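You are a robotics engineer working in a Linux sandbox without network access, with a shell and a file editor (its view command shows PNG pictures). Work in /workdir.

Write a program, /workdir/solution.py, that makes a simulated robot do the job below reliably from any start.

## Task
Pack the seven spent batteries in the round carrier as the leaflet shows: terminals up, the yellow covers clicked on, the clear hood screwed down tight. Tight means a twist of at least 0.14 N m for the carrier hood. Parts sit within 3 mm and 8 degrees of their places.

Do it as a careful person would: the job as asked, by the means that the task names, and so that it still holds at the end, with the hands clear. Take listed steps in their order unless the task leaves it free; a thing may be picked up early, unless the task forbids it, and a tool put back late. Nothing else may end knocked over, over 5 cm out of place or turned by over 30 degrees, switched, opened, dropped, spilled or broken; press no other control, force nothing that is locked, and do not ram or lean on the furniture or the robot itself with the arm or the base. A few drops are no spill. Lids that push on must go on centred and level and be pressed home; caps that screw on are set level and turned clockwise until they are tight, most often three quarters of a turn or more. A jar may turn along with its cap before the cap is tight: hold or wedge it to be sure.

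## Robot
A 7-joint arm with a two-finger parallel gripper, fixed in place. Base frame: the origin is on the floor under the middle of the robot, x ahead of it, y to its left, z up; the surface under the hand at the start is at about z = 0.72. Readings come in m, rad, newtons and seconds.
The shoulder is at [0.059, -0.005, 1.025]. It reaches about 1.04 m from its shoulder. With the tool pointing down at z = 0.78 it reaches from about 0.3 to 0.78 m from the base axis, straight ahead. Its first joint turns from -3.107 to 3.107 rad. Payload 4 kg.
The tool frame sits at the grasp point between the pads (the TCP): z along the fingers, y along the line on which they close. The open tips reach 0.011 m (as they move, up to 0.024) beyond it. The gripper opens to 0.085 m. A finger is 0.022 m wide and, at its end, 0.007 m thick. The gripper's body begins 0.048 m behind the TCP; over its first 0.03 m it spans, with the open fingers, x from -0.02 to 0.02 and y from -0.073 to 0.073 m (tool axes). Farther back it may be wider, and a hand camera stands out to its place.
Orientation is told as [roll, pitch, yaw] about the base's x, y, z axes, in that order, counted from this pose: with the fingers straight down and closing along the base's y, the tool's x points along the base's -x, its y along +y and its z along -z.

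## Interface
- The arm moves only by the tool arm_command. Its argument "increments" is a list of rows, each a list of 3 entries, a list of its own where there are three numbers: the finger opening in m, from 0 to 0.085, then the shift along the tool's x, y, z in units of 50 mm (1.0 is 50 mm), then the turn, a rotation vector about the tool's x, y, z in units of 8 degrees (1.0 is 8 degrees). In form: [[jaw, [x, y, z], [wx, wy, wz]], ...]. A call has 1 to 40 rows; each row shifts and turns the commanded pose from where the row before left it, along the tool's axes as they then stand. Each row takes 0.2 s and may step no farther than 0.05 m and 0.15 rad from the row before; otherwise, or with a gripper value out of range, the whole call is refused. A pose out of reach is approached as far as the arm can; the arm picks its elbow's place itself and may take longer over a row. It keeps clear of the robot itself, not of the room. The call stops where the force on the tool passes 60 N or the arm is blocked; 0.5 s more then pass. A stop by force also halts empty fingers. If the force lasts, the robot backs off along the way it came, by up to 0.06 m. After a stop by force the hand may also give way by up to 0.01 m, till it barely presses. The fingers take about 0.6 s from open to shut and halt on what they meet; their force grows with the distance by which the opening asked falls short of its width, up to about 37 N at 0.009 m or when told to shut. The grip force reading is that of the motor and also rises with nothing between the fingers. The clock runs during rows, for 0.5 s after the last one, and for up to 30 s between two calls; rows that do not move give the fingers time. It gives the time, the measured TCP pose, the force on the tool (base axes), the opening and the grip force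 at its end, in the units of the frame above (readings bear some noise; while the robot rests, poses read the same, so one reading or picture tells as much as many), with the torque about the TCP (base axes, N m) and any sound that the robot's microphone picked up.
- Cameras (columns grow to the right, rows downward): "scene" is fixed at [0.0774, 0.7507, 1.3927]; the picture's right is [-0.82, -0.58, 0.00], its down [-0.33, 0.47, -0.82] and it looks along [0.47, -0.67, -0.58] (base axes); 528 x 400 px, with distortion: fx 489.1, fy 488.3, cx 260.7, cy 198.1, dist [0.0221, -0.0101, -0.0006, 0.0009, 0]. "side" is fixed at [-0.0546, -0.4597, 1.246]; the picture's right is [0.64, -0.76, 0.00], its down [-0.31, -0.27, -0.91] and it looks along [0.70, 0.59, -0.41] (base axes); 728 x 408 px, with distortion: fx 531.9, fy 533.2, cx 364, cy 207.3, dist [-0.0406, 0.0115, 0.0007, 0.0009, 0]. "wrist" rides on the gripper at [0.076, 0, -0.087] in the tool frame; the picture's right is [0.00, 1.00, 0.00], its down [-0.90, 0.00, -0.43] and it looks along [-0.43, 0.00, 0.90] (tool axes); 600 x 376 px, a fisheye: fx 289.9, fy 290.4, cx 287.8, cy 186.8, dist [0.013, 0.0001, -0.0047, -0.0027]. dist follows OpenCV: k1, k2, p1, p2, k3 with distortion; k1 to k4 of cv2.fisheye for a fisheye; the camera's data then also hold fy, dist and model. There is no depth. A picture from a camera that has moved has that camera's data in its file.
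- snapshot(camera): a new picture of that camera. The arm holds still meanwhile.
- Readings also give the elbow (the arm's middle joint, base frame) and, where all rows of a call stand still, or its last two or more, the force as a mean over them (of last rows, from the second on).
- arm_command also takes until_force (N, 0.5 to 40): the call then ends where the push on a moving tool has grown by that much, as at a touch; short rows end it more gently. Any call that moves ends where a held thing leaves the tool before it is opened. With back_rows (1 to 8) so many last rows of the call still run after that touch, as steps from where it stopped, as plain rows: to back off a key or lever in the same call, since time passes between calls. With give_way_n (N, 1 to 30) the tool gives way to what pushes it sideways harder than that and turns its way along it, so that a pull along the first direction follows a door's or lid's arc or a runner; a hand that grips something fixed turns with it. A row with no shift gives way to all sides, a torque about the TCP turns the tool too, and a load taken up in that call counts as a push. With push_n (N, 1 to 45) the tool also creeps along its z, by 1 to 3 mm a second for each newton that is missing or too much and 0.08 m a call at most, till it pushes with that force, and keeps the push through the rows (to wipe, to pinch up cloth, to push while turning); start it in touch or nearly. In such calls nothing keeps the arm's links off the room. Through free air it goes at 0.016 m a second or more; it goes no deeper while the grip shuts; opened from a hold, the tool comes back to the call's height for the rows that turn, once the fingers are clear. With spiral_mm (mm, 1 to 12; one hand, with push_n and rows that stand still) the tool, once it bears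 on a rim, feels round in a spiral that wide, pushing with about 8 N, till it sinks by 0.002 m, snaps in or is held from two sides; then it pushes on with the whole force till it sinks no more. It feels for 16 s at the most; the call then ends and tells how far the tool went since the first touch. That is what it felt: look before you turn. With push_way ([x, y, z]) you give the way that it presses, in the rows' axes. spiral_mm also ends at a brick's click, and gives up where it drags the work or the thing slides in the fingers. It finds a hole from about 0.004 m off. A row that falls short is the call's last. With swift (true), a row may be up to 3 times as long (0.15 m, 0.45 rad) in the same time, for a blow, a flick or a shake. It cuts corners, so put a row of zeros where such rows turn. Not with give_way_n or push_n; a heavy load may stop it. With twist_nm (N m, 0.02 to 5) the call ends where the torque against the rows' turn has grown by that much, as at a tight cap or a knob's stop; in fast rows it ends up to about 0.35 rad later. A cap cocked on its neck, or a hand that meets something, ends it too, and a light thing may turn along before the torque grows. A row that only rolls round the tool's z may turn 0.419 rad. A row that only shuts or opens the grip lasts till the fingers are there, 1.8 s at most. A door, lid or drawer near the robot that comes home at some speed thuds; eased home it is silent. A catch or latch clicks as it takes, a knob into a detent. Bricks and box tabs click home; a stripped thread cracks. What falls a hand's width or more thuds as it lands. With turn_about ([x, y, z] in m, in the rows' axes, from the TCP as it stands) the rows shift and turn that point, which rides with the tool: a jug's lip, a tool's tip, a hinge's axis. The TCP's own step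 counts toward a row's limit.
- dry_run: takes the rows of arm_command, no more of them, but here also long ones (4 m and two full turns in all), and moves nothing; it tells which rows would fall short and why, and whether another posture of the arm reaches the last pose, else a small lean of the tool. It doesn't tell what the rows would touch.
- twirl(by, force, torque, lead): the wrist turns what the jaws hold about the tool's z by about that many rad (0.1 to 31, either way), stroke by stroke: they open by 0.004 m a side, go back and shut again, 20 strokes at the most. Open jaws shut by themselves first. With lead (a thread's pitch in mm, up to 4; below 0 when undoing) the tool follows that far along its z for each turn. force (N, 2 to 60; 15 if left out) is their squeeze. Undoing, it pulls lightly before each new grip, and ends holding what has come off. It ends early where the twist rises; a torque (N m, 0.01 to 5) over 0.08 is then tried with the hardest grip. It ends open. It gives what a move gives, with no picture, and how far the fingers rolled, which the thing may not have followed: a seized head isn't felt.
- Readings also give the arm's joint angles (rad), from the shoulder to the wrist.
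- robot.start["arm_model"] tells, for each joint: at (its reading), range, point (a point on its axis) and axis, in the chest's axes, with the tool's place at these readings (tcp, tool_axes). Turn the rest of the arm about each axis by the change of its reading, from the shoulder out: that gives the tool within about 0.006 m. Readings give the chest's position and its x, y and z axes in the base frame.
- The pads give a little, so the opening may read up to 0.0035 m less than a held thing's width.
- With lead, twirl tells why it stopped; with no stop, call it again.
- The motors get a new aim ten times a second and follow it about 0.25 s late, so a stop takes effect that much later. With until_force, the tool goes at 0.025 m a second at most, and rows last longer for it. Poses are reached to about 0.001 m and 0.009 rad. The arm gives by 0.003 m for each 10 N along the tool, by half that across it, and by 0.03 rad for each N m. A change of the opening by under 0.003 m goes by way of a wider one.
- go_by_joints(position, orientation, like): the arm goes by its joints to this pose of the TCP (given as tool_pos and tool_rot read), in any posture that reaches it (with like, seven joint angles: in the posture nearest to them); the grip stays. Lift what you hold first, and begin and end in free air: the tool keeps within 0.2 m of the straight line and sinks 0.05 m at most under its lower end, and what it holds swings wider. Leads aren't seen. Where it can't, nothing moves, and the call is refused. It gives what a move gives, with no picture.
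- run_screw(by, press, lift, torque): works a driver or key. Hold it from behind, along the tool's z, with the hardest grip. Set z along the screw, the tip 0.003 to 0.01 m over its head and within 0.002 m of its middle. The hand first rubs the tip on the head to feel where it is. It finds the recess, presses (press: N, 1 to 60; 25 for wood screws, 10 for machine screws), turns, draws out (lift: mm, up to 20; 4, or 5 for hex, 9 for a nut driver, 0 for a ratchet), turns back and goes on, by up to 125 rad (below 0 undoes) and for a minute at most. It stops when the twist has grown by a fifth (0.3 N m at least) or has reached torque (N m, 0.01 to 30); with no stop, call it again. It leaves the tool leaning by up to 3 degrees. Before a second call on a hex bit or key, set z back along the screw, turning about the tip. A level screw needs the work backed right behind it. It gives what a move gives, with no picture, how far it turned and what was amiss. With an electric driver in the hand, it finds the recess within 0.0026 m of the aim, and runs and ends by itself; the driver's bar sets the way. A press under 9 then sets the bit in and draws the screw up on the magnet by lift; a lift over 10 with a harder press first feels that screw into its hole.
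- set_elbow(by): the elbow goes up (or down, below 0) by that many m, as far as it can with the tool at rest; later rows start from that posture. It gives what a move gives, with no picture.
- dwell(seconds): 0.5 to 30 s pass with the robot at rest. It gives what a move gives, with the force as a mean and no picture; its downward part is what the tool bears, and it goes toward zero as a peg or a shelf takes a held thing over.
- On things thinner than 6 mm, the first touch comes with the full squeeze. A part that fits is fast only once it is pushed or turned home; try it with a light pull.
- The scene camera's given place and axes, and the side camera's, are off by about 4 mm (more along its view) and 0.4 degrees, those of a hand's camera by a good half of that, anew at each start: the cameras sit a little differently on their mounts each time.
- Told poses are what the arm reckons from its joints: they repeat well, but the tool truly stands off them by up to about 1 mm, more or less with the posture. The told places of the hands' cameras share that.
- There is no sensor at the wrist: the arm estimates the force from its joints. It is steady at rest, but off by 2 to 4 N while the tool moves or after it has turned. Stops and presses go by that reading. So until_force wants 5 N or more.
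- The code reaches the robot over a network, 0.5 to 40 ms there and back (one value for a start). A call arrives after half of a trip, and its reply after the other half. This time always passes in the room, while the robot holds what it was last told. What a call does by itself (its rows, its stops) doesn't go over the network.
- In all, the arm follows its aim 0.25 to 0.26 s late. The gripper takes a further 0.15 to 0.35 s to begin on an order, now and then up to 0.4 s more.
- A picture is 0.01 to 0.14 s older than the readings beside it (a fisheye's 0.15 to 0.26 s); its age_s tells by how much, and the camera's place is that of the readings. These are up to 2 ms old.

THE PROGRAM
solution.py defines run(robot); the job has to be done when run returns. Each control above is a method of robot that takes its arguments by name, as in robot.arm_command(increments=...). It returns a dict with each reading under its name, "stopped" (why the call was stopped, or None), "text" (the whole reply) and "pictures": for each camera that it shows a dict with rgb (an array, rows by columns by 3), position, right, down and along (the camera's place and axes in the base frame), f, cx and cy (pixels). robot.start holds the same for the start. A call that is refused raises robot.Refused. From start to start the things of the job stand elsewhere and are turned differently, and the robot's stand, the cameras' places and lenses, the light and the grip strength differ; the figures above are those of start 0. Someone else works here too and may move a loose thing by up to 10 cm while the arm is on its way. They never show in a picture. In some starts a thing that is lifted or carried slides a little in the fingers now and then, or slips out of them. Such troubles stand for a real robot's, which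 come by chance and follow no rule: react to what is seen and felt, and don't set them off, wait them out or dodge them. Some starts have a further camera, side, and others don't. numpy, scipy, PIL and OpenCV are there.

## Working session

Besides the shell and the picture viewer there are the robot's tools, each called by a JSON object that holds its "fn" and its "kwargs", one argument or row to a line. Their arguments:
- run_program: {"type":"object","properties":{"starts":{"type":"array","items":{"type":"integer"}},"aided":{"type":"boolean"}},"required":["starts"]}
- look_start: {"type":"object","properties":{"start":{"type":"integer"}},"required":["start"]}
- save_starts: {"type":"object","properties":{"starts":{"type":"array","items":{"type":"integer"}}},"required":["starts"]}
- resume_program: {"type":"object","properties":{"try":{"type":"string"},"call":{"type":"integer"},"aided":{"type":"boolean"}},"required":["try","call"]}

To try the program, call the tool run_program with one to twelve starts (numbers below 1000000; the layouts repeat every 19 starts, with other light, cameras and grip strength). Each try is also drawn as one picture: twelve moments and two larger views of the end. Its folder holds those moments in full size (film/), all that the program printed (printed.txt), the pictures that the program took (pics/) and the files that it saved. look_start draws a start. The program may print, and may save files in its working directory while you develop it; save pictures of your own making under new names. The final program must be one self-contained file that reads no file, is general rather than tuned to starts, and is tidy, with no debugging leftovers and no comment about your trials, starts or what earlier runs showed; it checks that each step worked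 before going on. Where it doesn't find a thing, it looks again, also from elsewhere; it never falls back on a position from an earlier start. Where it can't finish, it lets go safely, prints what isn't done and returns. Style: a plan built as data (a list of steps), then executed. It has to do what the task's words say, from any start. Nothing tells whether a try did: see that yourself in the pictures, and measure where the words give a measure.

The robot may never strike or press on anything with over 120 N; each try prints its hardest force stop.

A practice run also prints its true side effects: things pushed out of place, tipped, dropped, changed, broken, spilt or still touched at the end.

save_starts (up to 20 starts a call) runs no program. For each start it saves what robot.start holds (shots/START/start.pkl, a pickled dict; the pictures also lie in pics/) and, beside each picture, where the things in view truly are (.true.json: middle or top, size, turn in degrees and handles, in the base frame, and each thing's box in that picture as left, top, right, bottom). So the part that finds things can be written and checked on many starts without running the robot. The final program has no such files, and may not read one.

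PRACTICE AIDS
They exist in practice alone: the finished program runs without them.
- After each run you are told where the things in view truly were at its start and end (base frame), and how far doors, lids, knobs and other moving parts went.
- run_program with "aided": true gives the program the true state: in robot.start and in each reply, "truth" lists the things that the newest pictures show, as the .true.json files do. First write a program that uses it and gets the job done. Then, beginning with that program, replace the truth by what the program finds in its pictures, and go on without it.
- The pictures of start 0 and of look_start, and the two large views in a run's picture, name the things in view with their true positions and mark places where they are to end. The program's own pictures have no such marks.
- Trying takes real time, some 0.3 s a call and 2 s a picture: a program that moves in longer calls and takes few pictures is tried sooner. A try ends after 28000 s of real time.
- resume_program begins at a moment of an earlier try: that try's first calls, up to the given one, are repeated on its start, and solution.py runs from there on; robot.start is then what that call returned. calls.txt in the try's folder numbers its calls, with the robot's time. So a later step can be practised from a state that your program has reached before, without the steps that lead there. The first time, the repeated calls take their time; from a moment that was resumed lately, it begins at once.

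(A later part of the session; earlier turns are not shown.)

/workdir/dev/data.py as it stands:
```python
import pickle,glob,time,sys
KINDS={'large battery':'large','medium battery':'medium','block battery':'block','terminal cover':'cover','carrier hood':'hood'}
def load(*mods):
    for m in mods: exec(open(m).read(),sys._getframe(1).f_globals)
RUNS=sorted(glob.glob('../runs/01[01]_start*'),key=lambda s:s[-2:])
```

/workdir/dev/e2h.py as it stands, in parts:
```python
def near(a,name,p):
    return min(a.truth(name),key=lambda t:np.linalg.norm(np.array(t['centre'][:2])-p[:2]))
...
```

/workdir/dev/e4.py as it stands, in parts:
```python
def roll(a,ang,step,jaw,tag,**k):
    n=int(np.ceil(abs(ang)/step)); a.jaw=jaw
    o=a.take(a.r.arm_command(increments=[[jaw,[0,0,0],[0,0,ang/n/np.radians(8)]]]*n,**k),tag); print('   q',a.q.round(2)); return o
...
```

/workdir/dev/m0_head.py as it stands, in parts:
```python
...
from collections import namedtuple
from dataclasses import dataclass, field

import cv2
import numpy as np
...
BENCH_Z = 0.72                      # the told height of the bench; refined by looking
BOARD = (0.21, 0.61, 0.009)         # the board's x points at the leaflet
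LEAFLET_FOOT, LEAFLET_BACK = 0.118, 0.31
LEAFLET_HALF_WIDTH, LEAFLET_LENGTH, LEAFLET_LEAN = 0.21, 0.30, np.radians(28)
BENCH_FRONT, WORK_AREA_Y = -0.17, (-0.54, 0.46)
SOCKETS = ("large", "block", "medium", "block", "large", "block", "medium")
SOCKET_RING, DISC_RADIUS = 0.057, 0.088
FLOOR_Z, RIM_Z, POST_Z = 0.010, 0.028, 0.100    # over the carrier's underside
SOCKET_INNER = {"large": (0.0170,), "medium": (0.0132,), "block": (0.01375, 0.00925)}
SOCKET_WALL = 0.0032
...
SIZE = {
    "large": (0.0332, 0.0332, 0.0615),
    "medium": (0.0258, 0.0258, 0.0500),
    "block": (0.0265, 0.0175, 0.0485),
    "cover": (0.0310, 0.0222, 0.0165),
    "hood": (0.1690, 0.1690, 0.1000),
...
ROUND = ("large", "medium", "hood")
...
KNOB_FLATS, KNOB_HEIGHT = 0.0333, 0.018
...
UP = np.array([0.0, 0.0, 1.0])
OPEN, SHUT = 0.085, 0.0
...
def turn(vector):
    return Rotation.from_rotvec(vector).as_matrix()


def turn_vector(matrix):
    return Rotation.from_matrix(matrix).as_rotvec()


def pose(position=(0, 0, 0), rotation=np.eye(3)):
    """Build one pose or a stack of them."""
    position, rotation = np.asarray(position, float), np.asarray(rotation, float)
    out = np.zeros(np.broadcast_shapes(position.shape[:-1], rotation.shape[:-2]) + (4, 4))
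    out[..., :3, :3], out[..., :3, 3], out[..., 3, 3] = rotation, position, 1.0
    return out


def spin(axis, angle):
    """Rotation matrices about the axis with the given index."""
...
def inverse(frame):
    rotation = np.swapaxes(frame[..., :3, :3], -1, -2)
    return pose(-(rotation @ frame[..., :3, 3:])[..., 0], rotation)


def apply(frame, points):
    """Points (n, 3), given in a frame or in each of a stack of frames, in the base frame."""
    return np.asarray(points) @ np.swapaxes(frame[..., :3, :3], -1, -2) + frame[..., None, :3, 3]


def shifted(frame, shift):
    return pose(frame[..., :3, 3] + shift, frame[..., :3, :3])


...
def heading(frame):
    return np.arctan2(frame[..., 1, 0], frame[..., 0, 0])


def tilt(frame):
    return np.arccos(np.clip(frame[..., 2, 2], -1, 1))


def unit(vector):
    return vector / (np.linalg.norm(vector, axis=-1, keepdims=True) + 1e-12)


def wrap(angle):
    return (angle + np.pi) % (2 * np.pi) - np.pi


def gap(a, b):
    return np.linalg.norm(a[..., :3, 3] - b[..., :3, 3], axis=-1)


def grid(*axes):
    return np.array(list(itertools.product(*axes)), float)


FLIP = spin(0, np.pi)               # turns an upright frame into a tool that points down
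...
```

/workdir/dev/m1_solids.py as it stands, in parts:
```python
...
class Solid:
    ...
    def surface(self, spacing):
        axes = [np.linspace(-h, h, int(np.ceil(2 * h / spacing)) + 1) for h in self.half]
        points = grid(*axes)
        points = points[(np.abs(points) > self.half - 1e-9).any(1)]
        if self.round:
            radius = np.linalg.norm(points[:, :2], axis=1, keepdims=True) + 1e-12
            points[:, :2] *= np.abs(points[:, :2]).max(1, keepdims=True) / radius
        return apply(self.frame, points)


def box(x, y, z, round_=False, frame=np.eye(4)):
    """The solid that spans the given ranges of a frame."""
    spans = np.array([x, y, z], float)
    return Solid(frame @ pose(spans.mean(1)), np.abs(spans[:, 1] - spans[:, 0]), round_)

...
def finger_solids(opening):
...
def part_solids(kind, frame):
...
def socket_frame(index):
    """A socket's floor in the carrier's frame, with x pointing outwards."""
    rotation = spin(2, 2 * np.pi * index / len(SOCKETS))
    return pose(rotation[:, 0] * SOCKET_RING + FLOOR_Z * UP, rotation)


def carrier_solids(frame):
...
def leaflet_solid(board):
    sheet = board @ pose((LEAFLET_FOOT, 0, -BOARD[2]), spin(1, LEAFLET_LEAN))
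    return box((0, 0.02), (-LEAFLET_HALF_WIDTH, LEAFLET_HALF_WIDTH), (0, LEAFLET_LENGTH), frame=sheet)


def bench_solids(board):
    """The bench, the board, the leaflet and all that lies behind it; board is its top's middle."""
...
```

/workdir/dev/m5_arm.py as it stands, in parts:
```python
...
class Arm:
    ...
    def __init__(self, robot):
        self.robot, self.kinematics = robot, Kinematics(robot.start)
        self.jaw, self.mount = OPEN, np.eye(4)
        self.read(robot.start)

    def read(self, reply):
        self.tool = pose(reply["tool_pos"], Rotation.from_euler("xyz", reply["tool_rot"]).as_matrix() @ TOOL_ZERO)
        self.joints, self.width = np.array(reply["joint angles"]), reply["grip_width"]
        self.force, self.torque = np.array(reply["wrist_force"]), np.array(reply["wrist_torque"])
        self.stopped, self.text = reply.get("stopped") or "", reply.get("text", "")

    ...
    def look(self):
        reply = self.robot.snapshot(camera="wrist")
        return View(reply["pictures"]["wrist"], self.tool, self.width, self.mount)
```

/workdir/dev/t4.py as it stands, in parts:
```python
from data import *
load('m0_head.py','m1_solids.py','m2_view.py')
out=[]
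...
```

View /workdir/v/a.png

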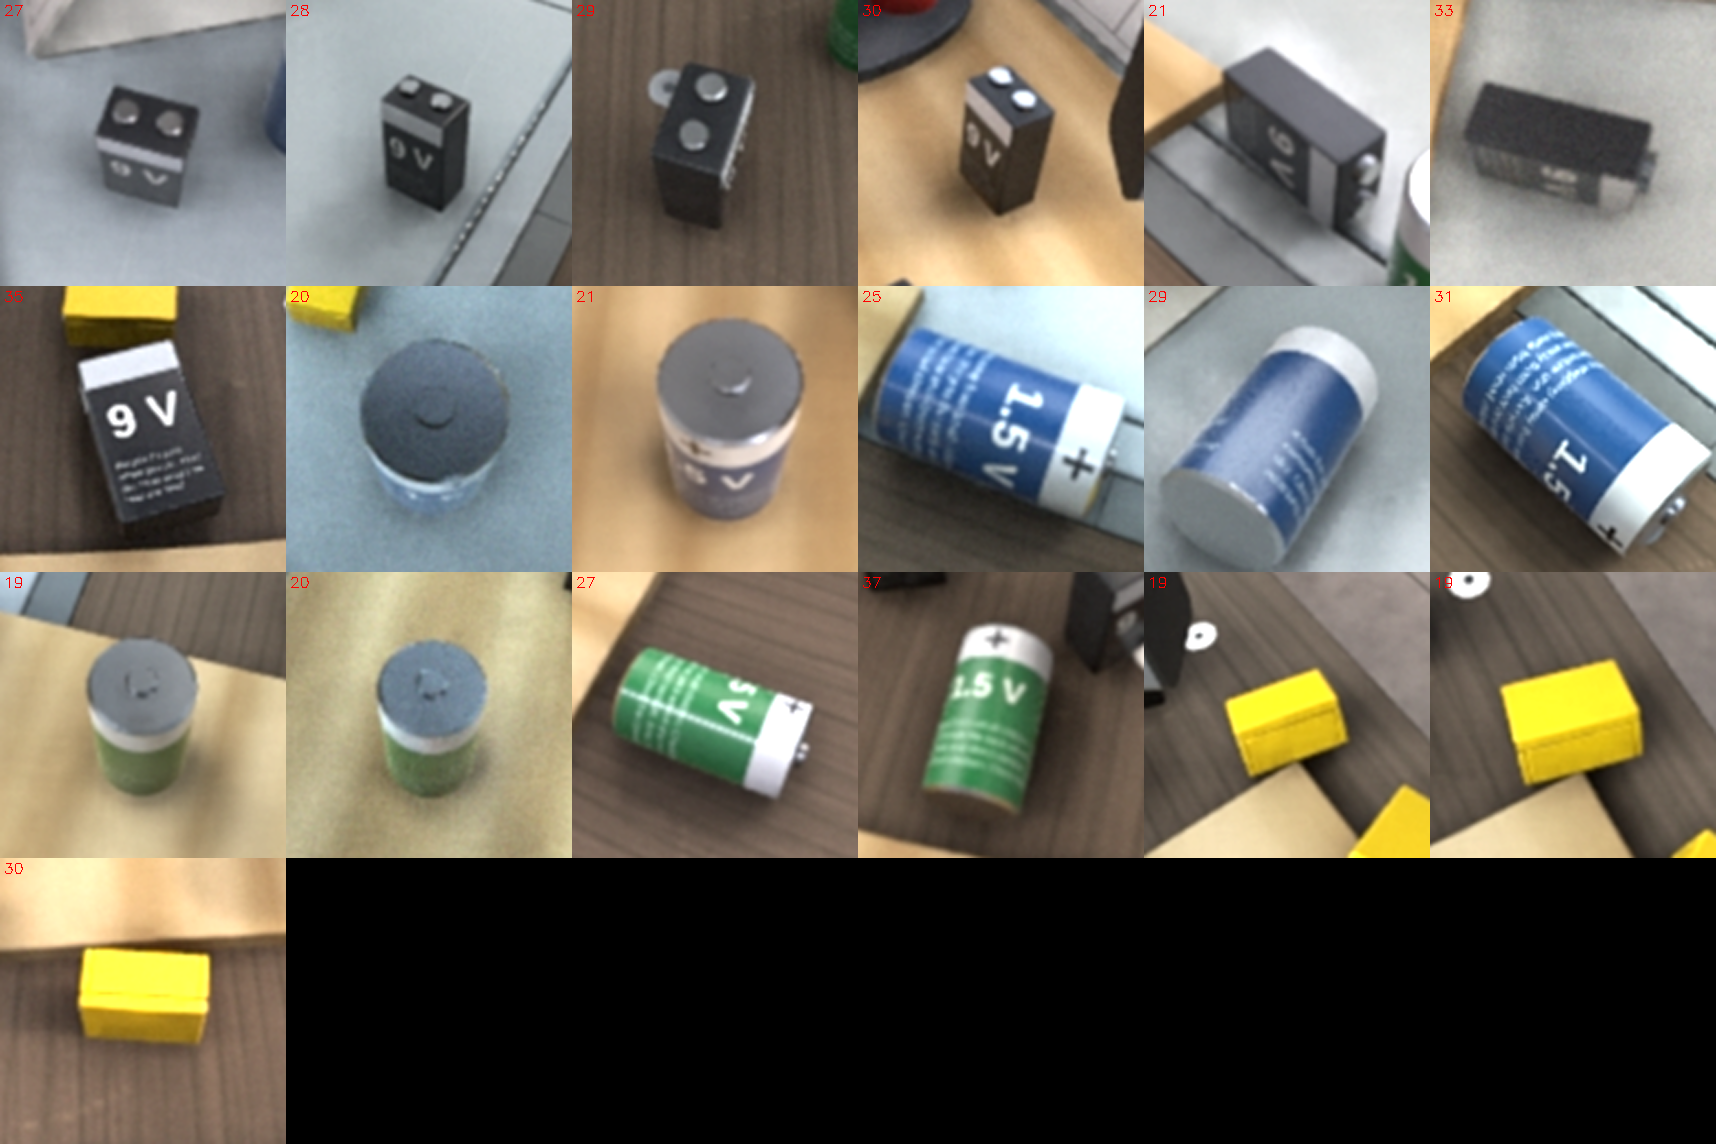

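```bash
cd /workdir/dev; cat > m2_view.py <<'E'


# ---------------------------------------------------------------- pictures

NONE, RED, YELLOW, BLUE, GREEN, BLACK, SILVER, WOOD = range(8)
WOOD_RGB = np.array([170.0, 138.0, 99.0])       # the board in a balanced picture


def ramp(value, zero, one):
    return np.clip((value - zero) / (one - zero), 0, 1)


def colour_classes(rgb):
    """How much each pixel of a balanced picture looks like each of the kit's colours."""
    r, g, b = np.log(np.moveaxis(rgb, -1, 0) + np.float32(4))
    light = np.maximum(np.maximum(r, g), b) - np.log(np.float32(174))
    r, b = r - g, b - g
    red = ramp(r, 0.35, 0.7) * ramp(b, -0.6, -0.35)
    yellow = ramp(b, -0.5, -0.85) * ramp(r, -0.15, 0) * ramp(r, 0.55, 0.4) * ramp(light, -0.9, -0.5)
    blue = ramp(b - r, 0.06, 0.26)
    green = ramp(np.maximum(r, b), -0.02, -0.18)
    black = ramp(light, -0.6, -1.1) * (1 - np.maximum(np.maximum(blue, green), red))
    silver = ramp(np.hypot(r, b), 0.25, 0.12) * ramp(light, -1.0, -0.6)
    wood = ramp(np.hypot(r - 0.2, b + 0.33), 0.2, 0.1) * ramp(light, -0.5, -0.25)
    return np.stack([np.zeros_like(red), red, yellow, blue, green, black, silver, wood])


def sample(image, pixels):
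    pixels = np.asarray(pixels, np.float32)
    rows = pixels.reshape(-1, pixels.shape[-2], 2)
    return cv2.remap(image, rows, None, cv2.INTER_LINEAR).reshape(pixels.shape[:-1] + image.shape[2:])


@dataclass
class Camera:
    """What is learnt about the hand camera: how it sits on its mount, and its colour balance."""

    mount: np.ndarray = field(default_factory=lambda: np.eye(4))
    gain: np.ndarray = field(default_factory=lambda: np.ones(3))


class View:
    """One picture of the hand camera, with the hand's own outline masked."""

    def __init__(self, picture, tool, opening, camera):
        self.rgb, self.tool, self.camera = picture["rgb"], tool, camera
        axes = Rotation.from_matrix(np.column_stack([picture[key] for key in ("right", "down", "along")]))
        self.told = pose(picture["position"], axes.as_matrix())
        self.focal = np.float32([picture["f"], picture["fy"]])
        self.centre = np.float32([picture["cx"], picture["cy"]])
        self.distortion = np.float32(picture["dist"])
        self.cache = {}
        self.clear = np.zeros(self.rgb.shape[:2], np.uint8)
        cv2.circle(self.clear, self.centre.astype(int).tolist(), int(1.02 * self.focal[0]), 1, -1)
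        self.clear = self.without(finger_solids(opening), tool)
        self.clear[:4] = self.clear[-4:] = self.clear[:, :4] = self.clear[:, -4:] = 0

    @property
    def frame(self):
        return self.told @ self.camera.mount

    def distance(self, frame):
        return gap(self.told, frame)

    def lens(self, local):
        """The pixels of points in the camera's frame."""
        radius = np.hypot(local[..., 0], local[..., 1]) + 1e-9
        angle = np.arctan2(radius, local[..., 2])
        square, k = np.minimum(angle, 1.2) ** 2, self.distortion
        stretch = angle * (1 + square * (k[0] + square * (k[1] + square * (k[2] + square * k[3])))) / radius
        return local[..., :2] * stretch[..., None] * self.focal + self.centre

    def project(self, points):
        frame = self.frame
        return self.lens((points - frame[:3, 3]) @ frame[:3, :3])

    def without(self, solids, frame=np.eye(4)):
        """The mask of the pixels that neither the hand nor one of the solids covers."""
        mask = self.clear.copy()
        for solid in solids:
            points = apply(frame, solid.outline)
            if ((points - self.told[:3, 3]) @ self.told[:3, 2]).max() > 0:
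                hull = cv2.convexHull(np.int32(self.project(points).round()))
                cv2.fillConvexPoly(mask, hull, 0)
                cv2.polylines(mask, [hull], True, 0, 3)
        return mask

    def maps(self, level):
        """The balanced picture and its colour classes, one under the other, blurred to a level."""
        key = level, tuple(self.camera.gain)
        if key not in self.cache:
            balanced = cv2.GaussianBlur(self.rgb * np.float32(self.camera.gain), (0, 0), 0.6)
            classes = np.uint8(255 * colour_classes(balanced)).reshape(-1, balanced.shape[1])
            if level:
                balanced, classes = (cv2.GaussianBlur(image, (0, 0), 2.0 ** (level - 1))
                                     for image in (balanced, classes))
            self.cache[key] = balanced, classes
        return self.cache[key]

    def likeness(self, pixels, colours, level):
        """How much the pixels look like the colours given for them, from 0 to 1."""
        rows = np.stack([np.zeros_like(colours), colours], -1) * np.float32(len(self.rgb))
        return sample(self.maps(level)[1], pixels + rows) / np.float32(255)
E
python3 - <<'E'
s=open('m1_solids.py').read()
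s=s.replace('''        return apply(self.frame, points)

''','''        return apply(self.frame, points)

    @cached_property
    def outline(self):
        return self.surface(self.half.max() / 2)

''',1)
open('m1_solids.py','w').write(s)
s=open('m0_head.py').read()
s=s.replace("from dataclasses import dataclass, field\n","from dataclasses import dataclass, field\nfrom functools import cached_property\n")
s=s.replace("LEAFLET_HALF_WIDTH, LEAFLET_LENGTH, LEAFLET_LEAN = 0.21,","LEAFLET_HALF_WIDTH, LEAFLET_LENGTH, LEAFLET_LEAN = 0.22,")
open('m0_head.py','w').write(s)
s=open('m5_arm.py').read()
s=s.replace("self.jaw, self.mount = OPEN, np.eye(4)","self.jaw, self.camera = OPEN, Camera()").replace("self.width, self.mount)","self.width, self.camera)")
open('m5_arm.py','w').write(s)
E
cat > m3_fit.py <<'E'


# ---------------------------------------------------------------- fitting shapes to pictures

# Edges carry a point, a step along them, the normals and colours of the faces to their left and
# right, and their weight as a crease. Spots are samples of faces: point, area vector and colour.
Shape = namedtuple("Shape", "points steps normals colours creases spots areas spot_colours")
RANDOM = np.random.default_rng(0)


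def polygon(radius, corners=24, centre=(0, 0)):
    angles = 2 * np.pi * np.arange(corners) / corners
    return centre + radius * np.column_stack([np.cos(angles), np.sin(angles)])


def rectangle(half_x, half_y):
    return np.array([(1, -1), (1, 1), (-1, 1), (-1, -1)]) * [half_x, half_y]


def along(start, end, spacing):
    count = max(1, round(np.linalg.norm(end - start) / spacing))
    return [(start + (end - start) * (i + 0.5) / count, (end - start) / count) for i in range(count)]


def sides_of(outline, z):
    corners = np.column_stack([outline, np.full(len(outline), z)])
    return list(zip(corners, np.roll(corners, -1, 0)))


def marking(outline, z, left, right=NONE, normal=UP, spacing=0.005, weight=1.0):
    """The edges of an outline that is drawn on a level face."""
    return [(point, step, (normal, normal), (left, right), weight)
            for start, end in sides_of(outline, z) for point, step in along(start, end, spacing)], []


def prism(outline, levels, colours, ends, spacing=0.005):
    """The edges and spots of an upright prism; colours are given by band, or by band and side."""
    count, edges, spots = len(outline), [], []
    colours = np.broadcast_to(np.reshape(colours, (len(levels) - 1, -1)), (len(levels) - 1, count))
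    middle = outline.mean(0)
    for side, (start, end) in enumerate(sides_of(outline, 0.0)):
        normal = unit(np.cross(end - start, UP))
        before = unit(np.cross(start - np.append(outline[side - 1], 0), UP))
        faces = [(-UP, ends[0])] + [(normal, colour) for colour in colours[:, side]] + [(UP, ends[1])]
        for z, below, above in zip(levels, faces, faces[1:]):
            weight = 1.0 if below[1] != above[1] else 0.4 * (z in (levels[0], levels[-1]))
            edges += [(point + z * UP, step, (above[0], below[0]), (above[1], below[1]), weight)
                      for point, step in along(start, end, spacing) if weight]
        for band, (low, high) in enumerate(zip(levels, levels[1:])):
            pair = colours[band, side - 1], colours[band, side]
            for rise, step in along(low * UP, high * UP, 1.5 * spacing):
                edges.append((start + rise, step, (before, normal), pair, 0.4 * (count <= 8)))
                spots += [(point + rise, np.cross(width, step), pair[1])
                          for point, width in along(start, end, 1.5 * spacing)]
        for point, width in along(start, end, 1.5 * spacing):
            spoke = point - np.append(middle, 0)
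            for z, normal, colour in (levels[0], -UP, ends[0]), (levels[-1], UP, ends[1]):
                spots.append((point - 0.3 * spoke + z * UP, normal * np.cross(spoke, width)[2] / 2, colour))
    return edges, spots


def shape_of(*pieces):
    edges = [edge for piece in pieces for edge in piece[0]]
    spots = [spot for piece in pieces for spot in piece[1] if spot[2] != NONE]
    return Shape(*(np.array(column, np.float32) for rows in (edges, spots) for column in zip(*rows)))


def cell_shape(kind, colour):
    radius, _, half = np.array(SIZE[kind]) / 2
    shoulder = half - 0.002
    return shape_of(prism(polygon(radius), (-half, shoulder - 0.42 * half, shoulder), (colour, SILVER), (NONE, NONE)))


def block_shape():
    x, y, half = np.array(SIZE["block"]) / 2
    shoulder = half - 0.003
    terminals = [marking(polygon(0.0036, 10, (side * 0.0064, 0)), half - 0.0005, SILVER, BLACK) for side in (1, -1)]
    return shape_of(prism(rectangle(x, y), (-half, shoulder - 0.009, shoulder),
                          [(BLACK,) * 4, (BLACK, SILVER) * 2], (BLACK, BLACK), 0.0035), *terminals)


def cover_shape():
    x, y, half = np.array(SIZE["cover"]) / 2
    return shape_of(prism(rectangle(x, y), (-half, half), YELLOW, (YELLOW, YELLOW), 0.0035))


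def hood_shape():
    radius, _, half = np.array(SIZE["hood"]) / 2
    knob = polygon(KNOB_FLATS / 2 / np.cos(np.pi / 8), 8)
    wall = prism(polygon(radius, 36), (-half, half - KNOB_HEIGHT), NONE, (NONE, NONE), 0.015)
    return shape_of(prism(knob, (half - KNOB_HEIGHT, half), RED, (RED, RED), 0.0035), wall)


def rim_markings():
    pieces = []
    for index, kind in enumerate(SOCKETS):
        for wall, sense in (SOCKET_WALL, 1), (0, -1):
            half = np.array(SOCKET_INNER[kind]) + wall
            outline = (polygon(half[0], 18) if kind in ROUND else rectangle(*half))[::sense]
            outline = apply(socket_frame(index), np.column_stack([outline, np.zeros(len(outline))]))
            pieces.append(marking(outline[:, :2], RIM_Z, RED, spacing=0.006))
    return pieces


SHAPES = {
    "large": cell_shape("large", BLUE),
    "medium": cell_shape("medium", GREEN),
    "block": block_shape(),
    "cover": cover_shape(),
    "hood": hood_shape(),
    "carrier": shape_of(*rim_markings(), prism(polygon(DISC_RADIUS, 60), (0, 0.008), BLACK, (NONE, BLACK), 0.01)),
    "board": shape_of(prism(rectangle(BOARD[0] / 2, BOARD[1] / 2), (-BOARD[2], 0), NONE, (NONE, WOOD), 0.012)),
}

# From coarse to fine: the blur, and the weights of contrast, colour change and face colour.
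STAGES = ((0.004, (0.25, 0.35, 0.40)), (0.0016, (0.45, 0.30, 0.25)), (0.0, (0.80, 0.12, 0.08)))


def leftward(steps):
    return unit(steps[..., ::-1] * np.float32([1, -1]))


def evidence(view, mask, shape, frames, blur):
    """For each frame and each of three cues: its sum, the weight in view and the whole weight."""
    local = (inverse(view.frame) @ frames).astype(np.float32)
    eye = inverse(local)[:, :3, 3].astype(np.float32)
    pixel = np.linalg.norm(eye[0]) / view.focal[0]
    level = int(np.clip(np.round(np.log2(max(blur / pixel, 1))), 0, 2))

    facing = np.einsum("fk,esk->fes", eye, shape.normals) > (shape.points[:, None] * shape.normals).sum(-1)
    weight = np.where(facing.all(-1), shape.creases, facing.any(-1))
    used = weight.any(0)
    facing, colours, points = facing[:, used], shape.colours[used], shape.points[used]
    pixels = view.lens(apply(local, points))
    steps = 10 * (view.lens(apply(local, points + 0.1 * shape.steps[used])) - pixels)
    weight = weight[:, used] * np.linalg.norm(steps, axis=-1)
    sides = [pixels + sense * 2.0 ** level * leftward(steps) for sense in (1, -1)]
    left, right = (sample(view.maps(level)[0], side) for side in sides)
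    contrast = np.linalg.norm(left - right, axis=-1)
    change = coloured = 0
    for face in (0, 1):
        own = facing[..., face] & (colours[:, face] != NONE) & ~(facing.all(-1) & (colours[:, 0] == colours[:, 1]))
        inside, outside = (view.likeness(side, colours[:, face], level) for side in (sides[face], sides[1 - face]))
        change, coloured = change + own * (inside - outside), coloured + own
    seen = sample(mask, pixels)

    sight = eye[:, None] - shape.spots
    area = np.maximum((sight * shape.areas).sum(-1), 0) / np.linalg.norm(sight, axis=-1) ** 3
    used = area.any(0)
    spots = view.lens(apply(local, shape.spots[used]))
    cues = ((contrast / (contrast + 45), weight, seen),
            (change / np.maximum(coloured, 1), weight * (coloured > 0), seen),
            (view.likeness(spots, shape.spot_colours[used], level), area[:, used] * pixel, sample(mask, spots)))
    return np.array([[(value * share * shown).sum(-1), (share * shown).sum(-1), share.sum(-1)]
                     for value, share, shown in cues])


class Match:
    """Compares a shape with some views; each view comes with the mask of what it shows."""

    def __init__(self, kind, sights):
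        self.kind, self.sights = kind, sights

    def sums(self, frames, stage):
        return sum(evidence(view, mask, SHAPES[self.kind], frames, STAGES[stage][0]) for view, mask in self.sights)

    def score(self, frames, stage):
        total, seen, whole = np.moveaxis(self.sums(frames, stage), 1, 0)
        return np.array(STAGES[stage][1]) @ (total / (0.95 * seen + 0.05 * whole + 1e-12))

    def quality(self, frame):
        return float(self.score(frame[None], 1)[0])

    def shown(self, frame):
        """The share of the shape's outline that is in view."""
        _, seen, whole = self.sums(frame[None], 1)[0, :, 0]
        return float(seen / (whole + 1e-12))

    def refine(self, seed, spread, stages=(0, 0, 1, 1, 1, 2, 2, 2), settle=None, axes=np.eye(3), stiffness=0.0):
        """Search round the seed, with the given spread of shifts along and turns about the axes."""
        spread = np.array(spread)
        free = np.flatnonzero(spread)

        def frames_at(draws):
            moves = np.zeros((len(draws), 6))
            moves[:, free] = draws * spread[free]
            frames = pose(seed[:3, 3] + moves[:, :3] @ axes.T, turn(moves[:, 3:] @ axes.T) @ seed[:3, :3])
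            return settle(frames) if settle else frames

        count = 16 * len(free)
        shares = np.log(count // 5 + 1) - np.log(np.arange(1, count // 5 + 1))
        shares /= shares.sum()
        mean, scatter = np.zeros(len(free)), np.eye(len(free))
        for stage in stages:
            draws = RANDOM.multivariate_normal(mean, scatter, count)
            draws[0] = mean
            scores = self.score(frames_at(draws), stage) - stiffness * np.log1p(draws ** 2).sum(1)
            best = draws[np.argsort(-scores)[:len(shares)]]
            scatter = 0.2 * scatter + 0.8 * (shares * (best - mean).T) @ (best - mean)
            mean = shares @ best
        return frames_at(mean[None])[0]


def rim_edges(view, carrier, reach):
    """Where the picture shows the sockets' rims: model points, pixels and the normals there."""
    shape = SHAPES["carrier"]
    rims = shape.colours[:, 0] == RED
    points = shape.points[rims]
    pixels = view.project(apply(carrier, points))
    normals = leftward(view.project(apply(carrier, points + 0.1 * shape.steps[rims])) - pixels)
    offsets = np.arange(-reach - 0.75, reach + 0.8, 0.25)
    red = cv2.GaussianBlur(np.float32(view.rgb[..., 0]), (0, 0), 0.6)
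    profile = sample(red, pixels[:, None] + offsets[:, None] * normals[:, None])
    slope = profile[:, 4:] - profile[:, :-4]
    peak = slope[:, 1:-1].argmax(1) + 1
    before, at, after = (slope[np.arange(len(peak)), peak + shift] for shift in (-1, 0, 1))
    found = offsets[peak + 2] + 0.125 * (before - after) / np.minimum(before - 2 * at + after, -1e-6)
    good = (at >= np.maximum(before, after)) & (at > 6) & (sample(view.clear, pixels) > 0)
    return points[good], (pixels + found[:, None] * normals)[good], normals[good]


def calibrate(views, seen_at):
    """Fit the camera's mount and the carrier to views from all round; seen_at: its pose in each."""
    spreads = np.r_[[0.003] * 3, [0.005] * 3, 0.05, 0.05, 0.002, 0.2, [0.0004] * 3 * len(views)]
    fit, first = np.zeros(len(spreads)), seen_at[0]

    def unpack(scaled):
        values = scaled * spreads
        carrier = pose(first[:3, 3] + values[6:9], spin(2, heading(first) + values[9]))
        return pose(values[:3], turn(values[3:6])), carrier, shifted(carrier, values[10:].reshape(-1, 3))

    def misses(scaled, edges):
        mount, _, carriers = unpack(scaled)
        return np.concatenate([((view.lens(apply(inverse(view.told @ mount) @ frame, points)) - pixels) * normals).sum(1)
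                               for view, frame, (points, pixels, normals) in zip(views, carriers, edges)] + [scaled])

    for reach in (2.0, 1.5):
        edges = [rim_edges(view, frame, reach) for view, frame in zip(views, seen_at)]
        fit = least_squares(misses, fit, args=(edges,), loss="soft_l1", f_scale=0.5, max_nfev=12).x
        views[0].camera.mount, carrier, seen_at = unpack(fit)
    return carrier, float(np.median(np.abs(misses(fit, edges))))
E
cat > t5.py <<'E'
from data import *
load('m0_head.py','m1_solids.py','m2_view.py','m3_fit.py')
for k,s in SHAPES.items(): print(k,len(s.points),len(s.spots),end='; ')
print()
cal={}
for r in RUNS:
    D=pickle.load(open(r+'/shots.pkl','rb')); B=D['board']; cam=Camera(); t0=time.time()
    V=[View(s['pic'],s['tool'],s['width'],cam) for s in D['shots']]
    g=apply(B,grid(np.linspace(-.09,.09,10),np.r_[np.linspace(-.29,-.1,12),.1,.12],[0]))
    c=np.vstack([sample(v.rgb,v.project(g))[sample(v.clear,v.project(g))>0] for v in V]); cam.gain=WOOD_RGB/np.median(c,0)
    vs=V[4:8]; seen=[Match('carrier',[(v,v.clear)]).refine(B,(.004,.004,0.002,0,0,.03)) for v in vs]
    q=[Match('carrier',[(v,v.clear)]).quality(f) for v,f in zip(vs,seen)]
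    t1=time.time(); car,res=calibrate(vs,seen)
    t2=time.time(); bo=Match('board',[(v,v.clear) for v in V[1:4]]).refine(shifted(B,[.005,-.01,0]),(.01,.01,0,0,0,.03))
    after=np.array([(Match('carrier',[(v,v.clear)]).refine(car,(.001,.001,0,0,0,.01),(1,1,2,2,2,2))-B)[:2,3] for v in V[1:10]])*1000
    print(r[-2:],np.round(q,2),'mount',(cam.mount[:3,3]*1000).round(1),(turn_vector(cam.mount[:3,:3])*1000).round(1),'err',((car-B)[:3,3]*1000).round(1),round((heading(car)-heading(B))*57.3,2),round(res,2),'board',((bo-B)[:2,3]*1000).round(1),'sd',np.median(abs(after),0).round(2),'t',round(t1-t0,1),round(t2-t1,1))
    cal[r]=(cam.mount,cam.gain,car,bo)
pickle.dump(cal,open('cal.pkl','wb'))
E
python3 t5.py
```

```text
large 264 192; medium 216 144; block 124 176; cover 72 100; hood 304 120; carrier 432 120; board 280 92; 
19 [0.49 0.6  0.53 0.61] mount [-0.2  1.5  2.2] [-0.9  1.2  1.4] err [-0.4 -0.1 -0.2] -0.21 0.25 board [-0.3  1.4] sd [0.46 0.35] t 0.6 0.2
20 [0.49 0.59 0.54 0.61] mount [1.2 1.6 2.7] [-0.1  1.1  0.7] err [ 0.1  0.7 -0.6] 0.15 0.27 board [-0.8  1.6] sd [0.28 0.82] t 0.4 0.1
21 [0.47 0.58 0.48 0.57] mount [ 2.8 -1.3  0.7] [-3.8  0.3  0.1] err [ 1.8 -1.  -0.3] 0.35 0.33 board [ 2.4 -1.7] sd [1.66 1.15] t 0.4 0.1
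25 [0.55 0.59 0.5  0.59] mount [ 0.7 -0.5 -0.4] [-2.6  3.4  1.3] err [ 1.   0.3 -0.7] 0.0 0.3 board [1.3 0.5] sd [1.26 0.59] t 0.5 0.1
27 [0.55 0.59 0.51 0.59] mount [-0.2  1.7  0.9] [-0.2  8.   2.9] err [ 0.1 -0.   0.1] 0.19 0.24 board [0.1 0.2] sd [0.21 0.14] t 0.4 0.1
28 [0.49 0.59 0.52 0.6 ] mount [-0.7  0.3  0.5] [-2.3  0.5  0.4] err [ 0.3 -0.4 -0.4] -0.11 0.22 board [0.6 0. ] sd [0.43 0.35] t 0.4 0.2
29 [0.49 0.61 0.51 0.6 ] mount [-0.9  1.3  3.9] [-2.2 -0.6  0.6] err [-1.  -0.5  0.3] 0.01 0.22 board [-0.8 -0.3] sd [0.95 0.58] t 0.5 0.1
30 [0.48 0.6  0.5  0.58] mount [-0.4 -1.2  0.5] [-4.9  2.7  0.4] err [0.5 0.6 0.4] 0.06 0.26 board [0.7 0.7] sd [0.34 0.75] t 0.4 0.1
31 [0.51 0.63 0.52 0.61] mount [2.  1.8 2.8] [-3.2  3.3  0.2] err [ 0.3 -0.6  1.6] -0.05 0.22 board [ 0.8 -0.7] sd [0.24 0.53] t 0.4 0.1
33 [0.47 0.56 0.46 0.55] mount [-1.4  0.2 -0.5] [-5.8 -1.1  0.8] err [-0.  -0.6 -0.5] -0.04 0.44 board [ 0.2 -0.7] sd [0.19 0.77] t 0.4 0.1
34 [0.5  0.61 0.53 0.6 ] mount [ 1.2  1.5 -0.2] [-2.1  5.   1.9] err [ 0.5 -0.4 -0.6] -0.29 0.22 board [1.7 0.4] sd [0.63 0.46] t 0.5 0.1
35 [0.5  0.59 0.52 0.61] mount [ 1.7 -0.6  2.4] [-3.4 -0.3 -0.5] err [-0.3  1.   1. ] -0.17 0.21 board [-0.2  1.6] sd [0.36 1.24] t 0.4 0.1
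36 [0.46 0.58 0.48 0.58] mount [ 0.7 -0.8 -4.9] [-3.6  3.   1.3] err [ 0.6  0.2 -0.6] 0.1 0.28 board [-0.3  0.7] sd [0.52 0.42] t 0.4 0.1
37 [0.44 0.54 0.5  0.56] mount [-1.1  0.6 -3.2] [-6.6 -0.2 -0. ] err [ 0.5 -0.3 -0.7] -0.19 0.45 board [0.6 0.2] sd [0.53 0.38] t 0.4 0.1
```

```bash
cd /workdir/dev; cat > m4_find.py <<'E'


# ---------------------------------------------------------------- finding things

BODY_COLOUR = {"large": BLUE, "medium": GREEN, "block": BLACK, "cover": YELLOW, "hood": RED}
NEEDED = {"large": 2, "medium": 2, "block": 3, "cover": 3, "hood": 1}
GOOD_MATCH = {"large": 0.38, "medium": 0.38, "block": 0.38, "cover": 0.5, "hood": 0.4, "carrier": 0.36}
UPRIGHT, OVERTURNED, ON_SIDE, ON_END = np.eye(3), FLIP, spin(0, np.pi / 2), spin(1, np.pi / 2)
WAYS_TO_REST = {
    "large": (UPRIGHT, ON_SIDE, OVERTURNED),
    "medium": (UPRIGHT, ON_SIDE, OVERTURNED),
    "block": (UPRIGHT, ON_SIDE, ON_END, OVERTURNED),
    "cover": (UPRIGHT, ON_SIDE, ON_END),
    "hood": (UPRIGHT,),
}


@dataclass(eq=False)
class Part:
    kind: str
    frame: np.ndarray
    quality: float = 0.0
    socket: int = None              # set once the part is packed

    @property
    def solids(self):
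        return part_solids(self.kind, self.frame)


def peaks(image, least, count, spacing):
    """The cells of an image's highest peaks."""
    image, found = image.copy(), []
    while len(found) < count and image.max() > least:
        found.append(np.unravel_index(image.argmax(), image.shape))
        cv2.circle(image, (int(found[-1][1]), int(found[-1][0])), spacing, -1.0, -1)
    return found


def spot_carrier(view):
    """Find the ring of red sockets anywhere on the bench; gives the pose and how well it matches."""
    step = 0.003
    plane = np.stack(np.broadcast_arrays(np.arange(-0.1, 1, step)[:, None], np.arange(-0.7, 0.7, step),
                                         BENCH_Z + BOARD[2] + 0.02), -1)
    pixels = view.project(plane)
    seen = np.float32(sample(view.clear, pixels))
    red = seen * view.likeness(pixels, np.array(RED), 0)
    radius = np.hypot(*np.mgrid[-40:41, -40:41]) * step

    def ring(inner, outer):
        kernel = np.float32((radius >= inner) & (radius < outer))
        return cv2.filter2D(red, -1, kernel) / (cv2.filter2D(seen, -1, kernel) + 0.2 * kernel.sum())

    match, found = Match("carrier", [(view, view.clear)]), []
    for cell in peaks(ring(0.038, 0.076) - ring(0, 0.03) - 2 * ring(0.085, 0.12), 0.02, 3, 20):
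        seeds = pose(plane[cell] - 0.02 * UP, spin(2, np.radians(np.arange(0, 360, 5))))
        for index in np.argsort(-match.score(seeds, 0))[:6]:
            found.append(match.refine(seeds[index], (0.005, 0.005, 0.002, 0, 0, 0.05)))
    return max(((frame, match.quality(frame)) for frame in found), key=lambda pair: pair[1], default=(None, 0.0))


class Scene:
    """What is known of the bench: the board, the carrier and the parts."""

    def __init__(self, carrier):
        self.board, self.carrier, self.parts = carrier, carrier, []

    def loose(self, kind):
        return [part for part in self.parts if part.kind == kind and part.socket is None]

    def missing(self):
        counts = {kind: count - sum(part.kind == kind for part in self.parts) for kind, count in NEEDED.items()}
        return {kind: count for kind, count in counts.items() if count > 0}

    def things(self, *but):
        return [solid for part in self.parts if part not in but for solid in part.solids]

    def solids(self, *but):
        return bench_solids(self.board) + carrier_solids(self.carrier) + self.things(*but)

    def ground(self, points):
        """The height of the bench, the board or the carrier's disc under each point."""
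        local = np.abs((points - self.board[:3, 3]) @ self.board[:3, :2])
        height = self.board[2, 3] - BOARD[2] * (local > np.array(BOARD[:2]) / 2 - 0.002).any(-1)
        on_disc = np.linalg.norm((points - self.carrier[:3, 3])[..., :2], axis=-1) < DISC_RADIUS - 0.002
        return np.where(on_disc, self.carrier[2, 3] + 0.008, height)

    def rested(self, kind, frames):
        """The poses, raised or lowered till the part stands on the ground."""
        points = apply(frames, SHAPES[kind].points)
        return shifted(frames, (self.ground(points) - points[..., 2]).max(-1)[..., None] * UP)

    def balance(self, views):
        """Set the camera's colour balance by the board's wood."""
        points = apply(self.board, grid(np.linspace(-0.09, 0.09, 10), np.linspace(-0.29, 0.29, 30), [0]))
        covers = self.things() + carrier_solids(self.carrier)
        wood = np.vstack([sample(view.rgb, view.project(points))[sample(view.without(covers), view.project(points)) > 0]
                          for view in views])
        if len(wood) > 30:
            views[0].camera.gain = WOOD_RGB / np.median(wood, 0)

    def match(self, kind, frame, views, but=(), most=3):
        """A match of the kind against the views that show the place best."""
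        others = self.things(*but) + carrier_solids(self.carrier)[1:]
        sights = []
        for view in views:
            mask = view.without([solid for solid in others if view.distance(solid.frame) < view.distance(frame)])
            sights.append((Match(kind, [(view, mask)]).shown(frame) ** 2 / view.distance(frame), view, mask))
        sights = sorted((sight for sight in sights if sight[0] > 0.4), key=lambda sight: -sight[0])[:most]
        return Match(kind, [sight[1:] for sight in sights]) if sights else None

    def locate(self, kind, near, views, but=()):
        """Fit a part of the kind that stands, lies or leans near a pose; None if no view shows it."""
        match = self.match(kind, near, views, but)
        if match is None:
            return None
        settle = partial(self.rested, kind)
        options = grid(*[(-0.007, 0, 0.007)] * 2, [0], np.radians(np.arange(0, 360, 30)))
        found = []
        for way in WAYS_TO_REST[kind]:
            spins = kind == "hood" or kind not in ROUND or way is ON_SIDE
            tried = options if spins else options[options[:, 3] == 0]
            seeds = settle(pose(near[:3, 3] + tried[:, :3], spin(2, tried[:, 3]) @ way))
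            frame = match.refine(seeds[match.score(seeds, 0).argmax()], (0.004, 0.004, 0, 0, 0, 0.2 * spins),
                                 settle=settle)
            found.append((match.quality(frame) - 0.02 * (way is not UPRIGHT), frame))
        found.sort(key=lambda pair: -pair[0])
        lean = 0.06 if kind == "hood" else 0.25
        for _, seed in found[:2]:
            frame = match.refine(seed, (0.003, 0.003, 0, lean, lean, 0.2), (0, 0, 0, 1, 1, 1, 1, 1, 2, 2, 2, 2), settle)
            found.append((match.quality(frame) - 0.025, frame))
        quality, frame = max(found, key=lambda pair: pair[0])
        return Part(kind, frame, quality)

    def candidates(self, kind, views, count):
        """Places at which the views agree on the kind's colour."""
        step = 0.004
        plane = apply(self.board, np.stack(np.broadcast_arrays(
            np.arange(BENCH_FRONT + 0.005, LEAFLET_BACK - 0.02, step)[:, None], np.arange(*WORK_AREA_Y, step), 0.0), -1))
        plane[..., 2] = self.ground(plane) + (0.092 if kind == "hood" else 0.010)
        covers = self.things() + [leaflet_solid(self.board)]
        covers += carrier_solids(self.carrier) if kind in ("block", "hood") else []
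        total, weight = 0.0, 4.0
        for view in views:
            pixels = view.project(plane)
            share = sample(view.without(covers), pixels) / ((plane - view.told[:3, 3]) ** 2).sum(-1)
            total, weight = total + share * view.likeness(pixels, np.array(BODY_COLOUR[kind]), 1), weight + share
        support = cv2.GaussianBlur(total / weight, (0, 0), 1.5)
        support -= cv2.GaussianBlur(support, (0, 0), 8)
        return [pose(plane[cell]) for cell in peaks(support, 0.07, count, 6)]

    def find_parts(self, views):
        """Look in the views for the parts whose places are not known."""
        for kind, count in sorted(self.missing().items(), key=lambda item: item[0] == "block"):
            found = [self.locate(kind, self.rested(kind, near), views) for near in self.candidates(kind, views, count + 3)]
            for part in sorted(filter(None, found), key=lambda part: -part.quality):
                apart = all(solid.distance(part.frame[:3, 3]) > 0.004 for solid in self.things())
                if apart and part.quality > GOOD_MATCH[kind] and kind in self.missing():
                    self.parts.append(part)
E
sed -i 's/from functools import cached_property/from functools import cached_property, partial/' m0_head.py
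cat > t6.py <<'E'
from data import *
load('m0_head.py','m1_solids.py','m2_view.py','m3_fit.py','m4_find.py')
from multiprocessing import Pool
cv2.setNumThreads(1)
cal=pickle.load(open('cal.pkl','rb'))
def err(p,T):
    t=min((t for t in T if KINDS[t['name']]==p.kind),key=lambda t:np.linalg.norm(p.frame[:3,3]-t['centre']))
    d=(p.frame[:3,3]-t['centre'])*1000; per={'hood':45}.get(p.kind,180)
    dy=(np.degrees(heading(p.frame))-t['yaw']+per/2)%per-per/2 if p.kind in('block','cover','hood') and t['tilt']<5 else 0
    return t,d,dy,np.degrees(tilt(p.frame))-t['tilt']
def one(r):
    D=pickle.load(open(r+'/shots.pkl','rb')); out=[]; t0=time.time()
    cam=Camera(); V=[View(s['pic'],s['tool'],s['width'],cam) for s in D['shots']]
    c0,q0=spot_carrier(V[0]); t1=time.time()
    cam.mount,cam.gain,car,bo=cal[r]
    S=Scene(car); S.board=bo; alls=[]
    loc=S.locate
    def spy(*a,**k):
        p=loc(*a,**k); alls.append(p); return p
    S.locate=spy
    S.find_parts(V[1:10]); E=[]
    for p in S.parts:
        t,d,dy,dt=err(p,D['things']); E.append(np.linalg.norm(d))
        if np.linalg.norm(d)>3 or abs(dy)>4 or abs(dt)>4 or t['tilt']>2: out.append(f"   {p.kind} q={p.quality:.2f} d={d.round(1)} dy={dy:.0f} dt={dt:.0f} (tilt {t['tilt']})")
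    false={k:max([p.quality for p in alls if p and p.kind==k and np.linalg.norm(err(p,D['things'])[1])>25],default=0) for k in NEEDED}
    true={k:min([p.quality for p in S.parts if p.kind==k],default=0) for k in NEEDED}
    return '\n'.join([f"{r[-2:]} spot q={q0:.2f} {((c0-D['board'])[:2,3]*1000).round()} {np.degrees(wrap(heading(c0)-heading(bo))):.0f} miss={S.missing()} med={np.median(E):.1f} t={t1-t0:.0f},{time.time()-t1:.0f} "+' '.join(f"{k[0]}:{true[k]:.2f}/{false[k]:.2f}" for k in NEEDED)]+out)
if __name__=='__main__':
    rs=[r for r in RUNS if len(sys.argv)<2 or r[-2:] in sys.argv[1:]]
    for o in Pool(2).imap(one,rs): print(o)
E
export OMP_NUM_THREADS=1 OPENBLAS_NUM_THREADS=1; python3 t6.py
```

```text
multiprocessing.pool.RemoteTraceback: 
"""
Traceback (most recent call last):
  File "/workdir/dev/t6.py", line 21, in one
    S.find_parts(V[1:10]); E=[]
    ~~~~~~~~~~~~^^^^^^^^^
  File "<string>", line 154, in find_parts
  File "/workdir/dev/t6.py", line 19, in spy
    p=loc(*a,**k); alls.append(p); return p
  File "<string>", line 130, in locate
  File "<string>", line 172, in quality
  File "<string>", line 168, in score
  File "<string>", line 165, in sums
  File "<string>", line 165, in <genexpr>
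  File "<string>", line 153, in evidence
  File "<string>", line 103, in likeness
  File "<string>", line 30, in sample
ValueError: cannot reshape array of size 0 into shape (0,2)
"""

The above exception was the direct cause of the following exception:

Traceback (most recent call last):
  File "/workdir/dev/t6.py", line 30, in <module>
    for o in Pool(2).imap(one,rs): print(o)
             ~~~~~~~~~~~~^^^^^^^^
ValueError: cannot reshape array of size 0 into shape (0,2)
```

```bash
cd /workdir/dev; python3 - <<'E'
s=open('m3_fit.py').read()
s=s.replace('''    used = area.any(0)
    spots = view.lens(apply(local, shape.spots[used]))
''','''    spots = view.lens(apply(local, shape.spots))
''').replace("shape.spot_colours[used], level), area[:, used] * pixel","shape.spot_colours, level), area * pixel")
open('m3_fit.py','w').write(s)
E
export OMP_NUM_THREADS=1 OPENBLAS_NUM_THREADS=1; python3 t6.py 2>&1 | tail -90
```

```text
19 spot q=0.35 [1. 4.] 0 miss={'large': 1} med=1.0 t=1,15 l:0.57/0.19 m:0.40/0.00 b:0.50/0.34 c:0.57/0.00 h:0.65/0.32
   cover q=0.79 d=[0.7 1.2 0.1] dy=0 dt=-1 (tilt 25)
   cover q=0.75 d=[-0.2  1.3  0.2] dy=0 dt=-1 (tilt 26)
20 spot q=0.36 [0. 6.] -2 miss={} med=1.1 t=1,13 l:0.40/0.00 m:0.44/0.00 b:0.52/0.35 c:0.54/0.00 h:0.64/0.43
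   cover q=0.75 d=[ 0.9  0.5 -0.5] dy=0 dt=-0 (tilt 22)
21 spot q=0.32 [ 9. -5.] 4 miss={'large': 1} med=2.6 t=1,13 l:0.43/0.22 m:0.55/0.00 b:0.43/0.31 c:0.68/0.00 h:0.67/0.52
   cover q=0.75 d=[ 2.3 -2.4  0.2] dy=1 dt=0 (tilt 0)
   cover q=0.73 d=[ 3.  -1.7  1.7] dy=1 dt=5 (tilt 0)
   cover q=0.68 d=[ 1.7 -2.9 -0.3] dy=0 dt=120 (tilt 30)
   block q=0.50 d=[ 2.6 -2.6  0.3] dy=-2 dt=0 (tilt 0)
   block q=0.43 d=[ 1.9 -0.9  0.2] dy=0 dt=0 (tilt 90)
25 spot q=0.38 [ 1. -1.] 0 miss={'large': 1} med=1.6 t=1,14 l:0.58/0.00 m:0.58/0.00 b:0.52/0.35 c:0.65/0.00 h:0.67/0.41
   large q=0.58 d=[0.9 1.1 0.6] dy=0 dt=0 (tilt 90)
   cover q=0.77 d=[ 1.5  0.4 -0.2] dy=0 dt=-1 (tilt 27)
27 spot q=0.47 [-2. -3.] 0 miss={} med=0.7 t=1,14 l:0.40/0.24 m:0.43/0.00 b:0.45/0.31 c:0.77/0.00 h:0.68/0.40
   medium q=0.70 d=[-0.  -0.  -0.1] dy=0 dt=0 (tilt 90)
   block q=0.45 d=[  4.3   1.7 -14.2] dy=-73 dt=91 (tilt 0)
28 spot q=0.31 [1. 1.] -1 miss={'large': 1} med=0.8 t=1,14 l:0.58/0.25 m:0.47/0.00 b:0.52/0.39 c:0.64/0.00 h:0.64/0.37
   cover q=0.64 d=[ 0.6 -2.   5.7] dy=1 dt=41 (tilt 0)
   hood q=0.64 d=[ 1.5 -1.2 -0.2] dy=0 dt=0 (tilt 6)
29 spot q=0.35 [ 2. -2.] 103 miss={} med=1.4 t=1,13 l:0.42/0.00 m:0.55/0.00 b:0.51/0.31 c:0.71/0.00 h:0.69/0.29
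   large q=0.56 d=[-1.2 -0.   0.6] dy=0 dt=0 (tilt 90)
   cover q=0.78 d=[-1.3 -0.5  1.4] dy=0 dt=3 (tilt 28)
   cover q=0.71 d=[-1.2 -0.4  1.7] dy=-1 dt=5 (tilt 0)
30 spot q=0.43 [-1.  0.] -0 miss={} med=1.1 t=1,13 l:0.44/0.23 m:0.55/0.00 b:0.52/0.35 c:0.59/0.00 h:0.71/0.24
   cover q=0.73 d=[1.5 0.3 0.1] dy=0 dt=0 (tilt 90)
31 spot q=0.42 [-3. -4.] 0 miss={'block': 1} med=1.3 t=1,12 l:0.61/0.00 m:0.41/0.00 b:0.51/0.36 c:0.62/0.00 h:0.69/0.29
   large q=0.65 d=[ 0.4 -0.9  1.6] dy=0 dt=2 (tilt 90)
   hood q=0.69 d=[-2.1  1.6  2. ] dy=0 dt=-5 (tilt 5)
33 spot q=0.34 [0. 2.] 0 miss={'large': 1} med=0.8 t=1,11 l:0.42/0.27 m:0.48/0.00 b:0.41/0.28 c:0.69/0.00 h:0.70/0.34
   block q=0.41 d=[-0.5 -0.8  0.2] dy=0 dt=0 (tilt 90)
34 spot q=0.39 [ 1. -2.] 0 miss={} med=1.0 t=1,14 l:0.40/0.19 m:0.61/0.00 b:0.53/0.38 c:0.72/0.00 h:0.63/0.44
   hood q=0.63 d=[ 2.1 -1.3  0.3] dy=0 dt=0 (tilt 5)
35 spot q=0.36 [-0.  1.] -0 miss={'block': 1} med=1.3 t=1,13 l:0.59/0.26 m:0.47/0.00 b:0.47/0.35 c:0.62/0.00 h:0.67/0.51
   hood q=0.67 d=[0.3 2.6 0. ] dy=-6 dt=0 (tilt 0)
   block q=0.47 d=[10.1  2.3 -6.1] dy=4 dt=104 (tilt 0)
36 spot q=0.34 [ 4. -2.] -103 miss={'block': 1} med=0.9 t=1,12 l:0.48/0.00 m:0.43/0.00 b:0.45/0.41 c:0.75/0.00 h:0.72/0.24
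   cover q=0.77 d=[-0.1  0.4 -1.1] dy=0 dt=-2 (tilt 26)
   cover q=0.75 d=[0.5 0.2 0.4] dy=0 dt=-3 (tilt 29)
37 spot q=0.31 [2. 6.] 1 miss={} med=0.8 t=1,14 l:0.39/0.17 m:0.43/0.00 b:0.46/0.25 c:0.58/0.00 h:0.64/0.42
   medium q=0.67 d=[ 0.9  0.4 -0.1] dy=0 dt=0 (tilt 90)
   cover q=0.73 d=[ 1.4  0.2 -0.1] dy=0 dt=-2 (tilt 21)
```

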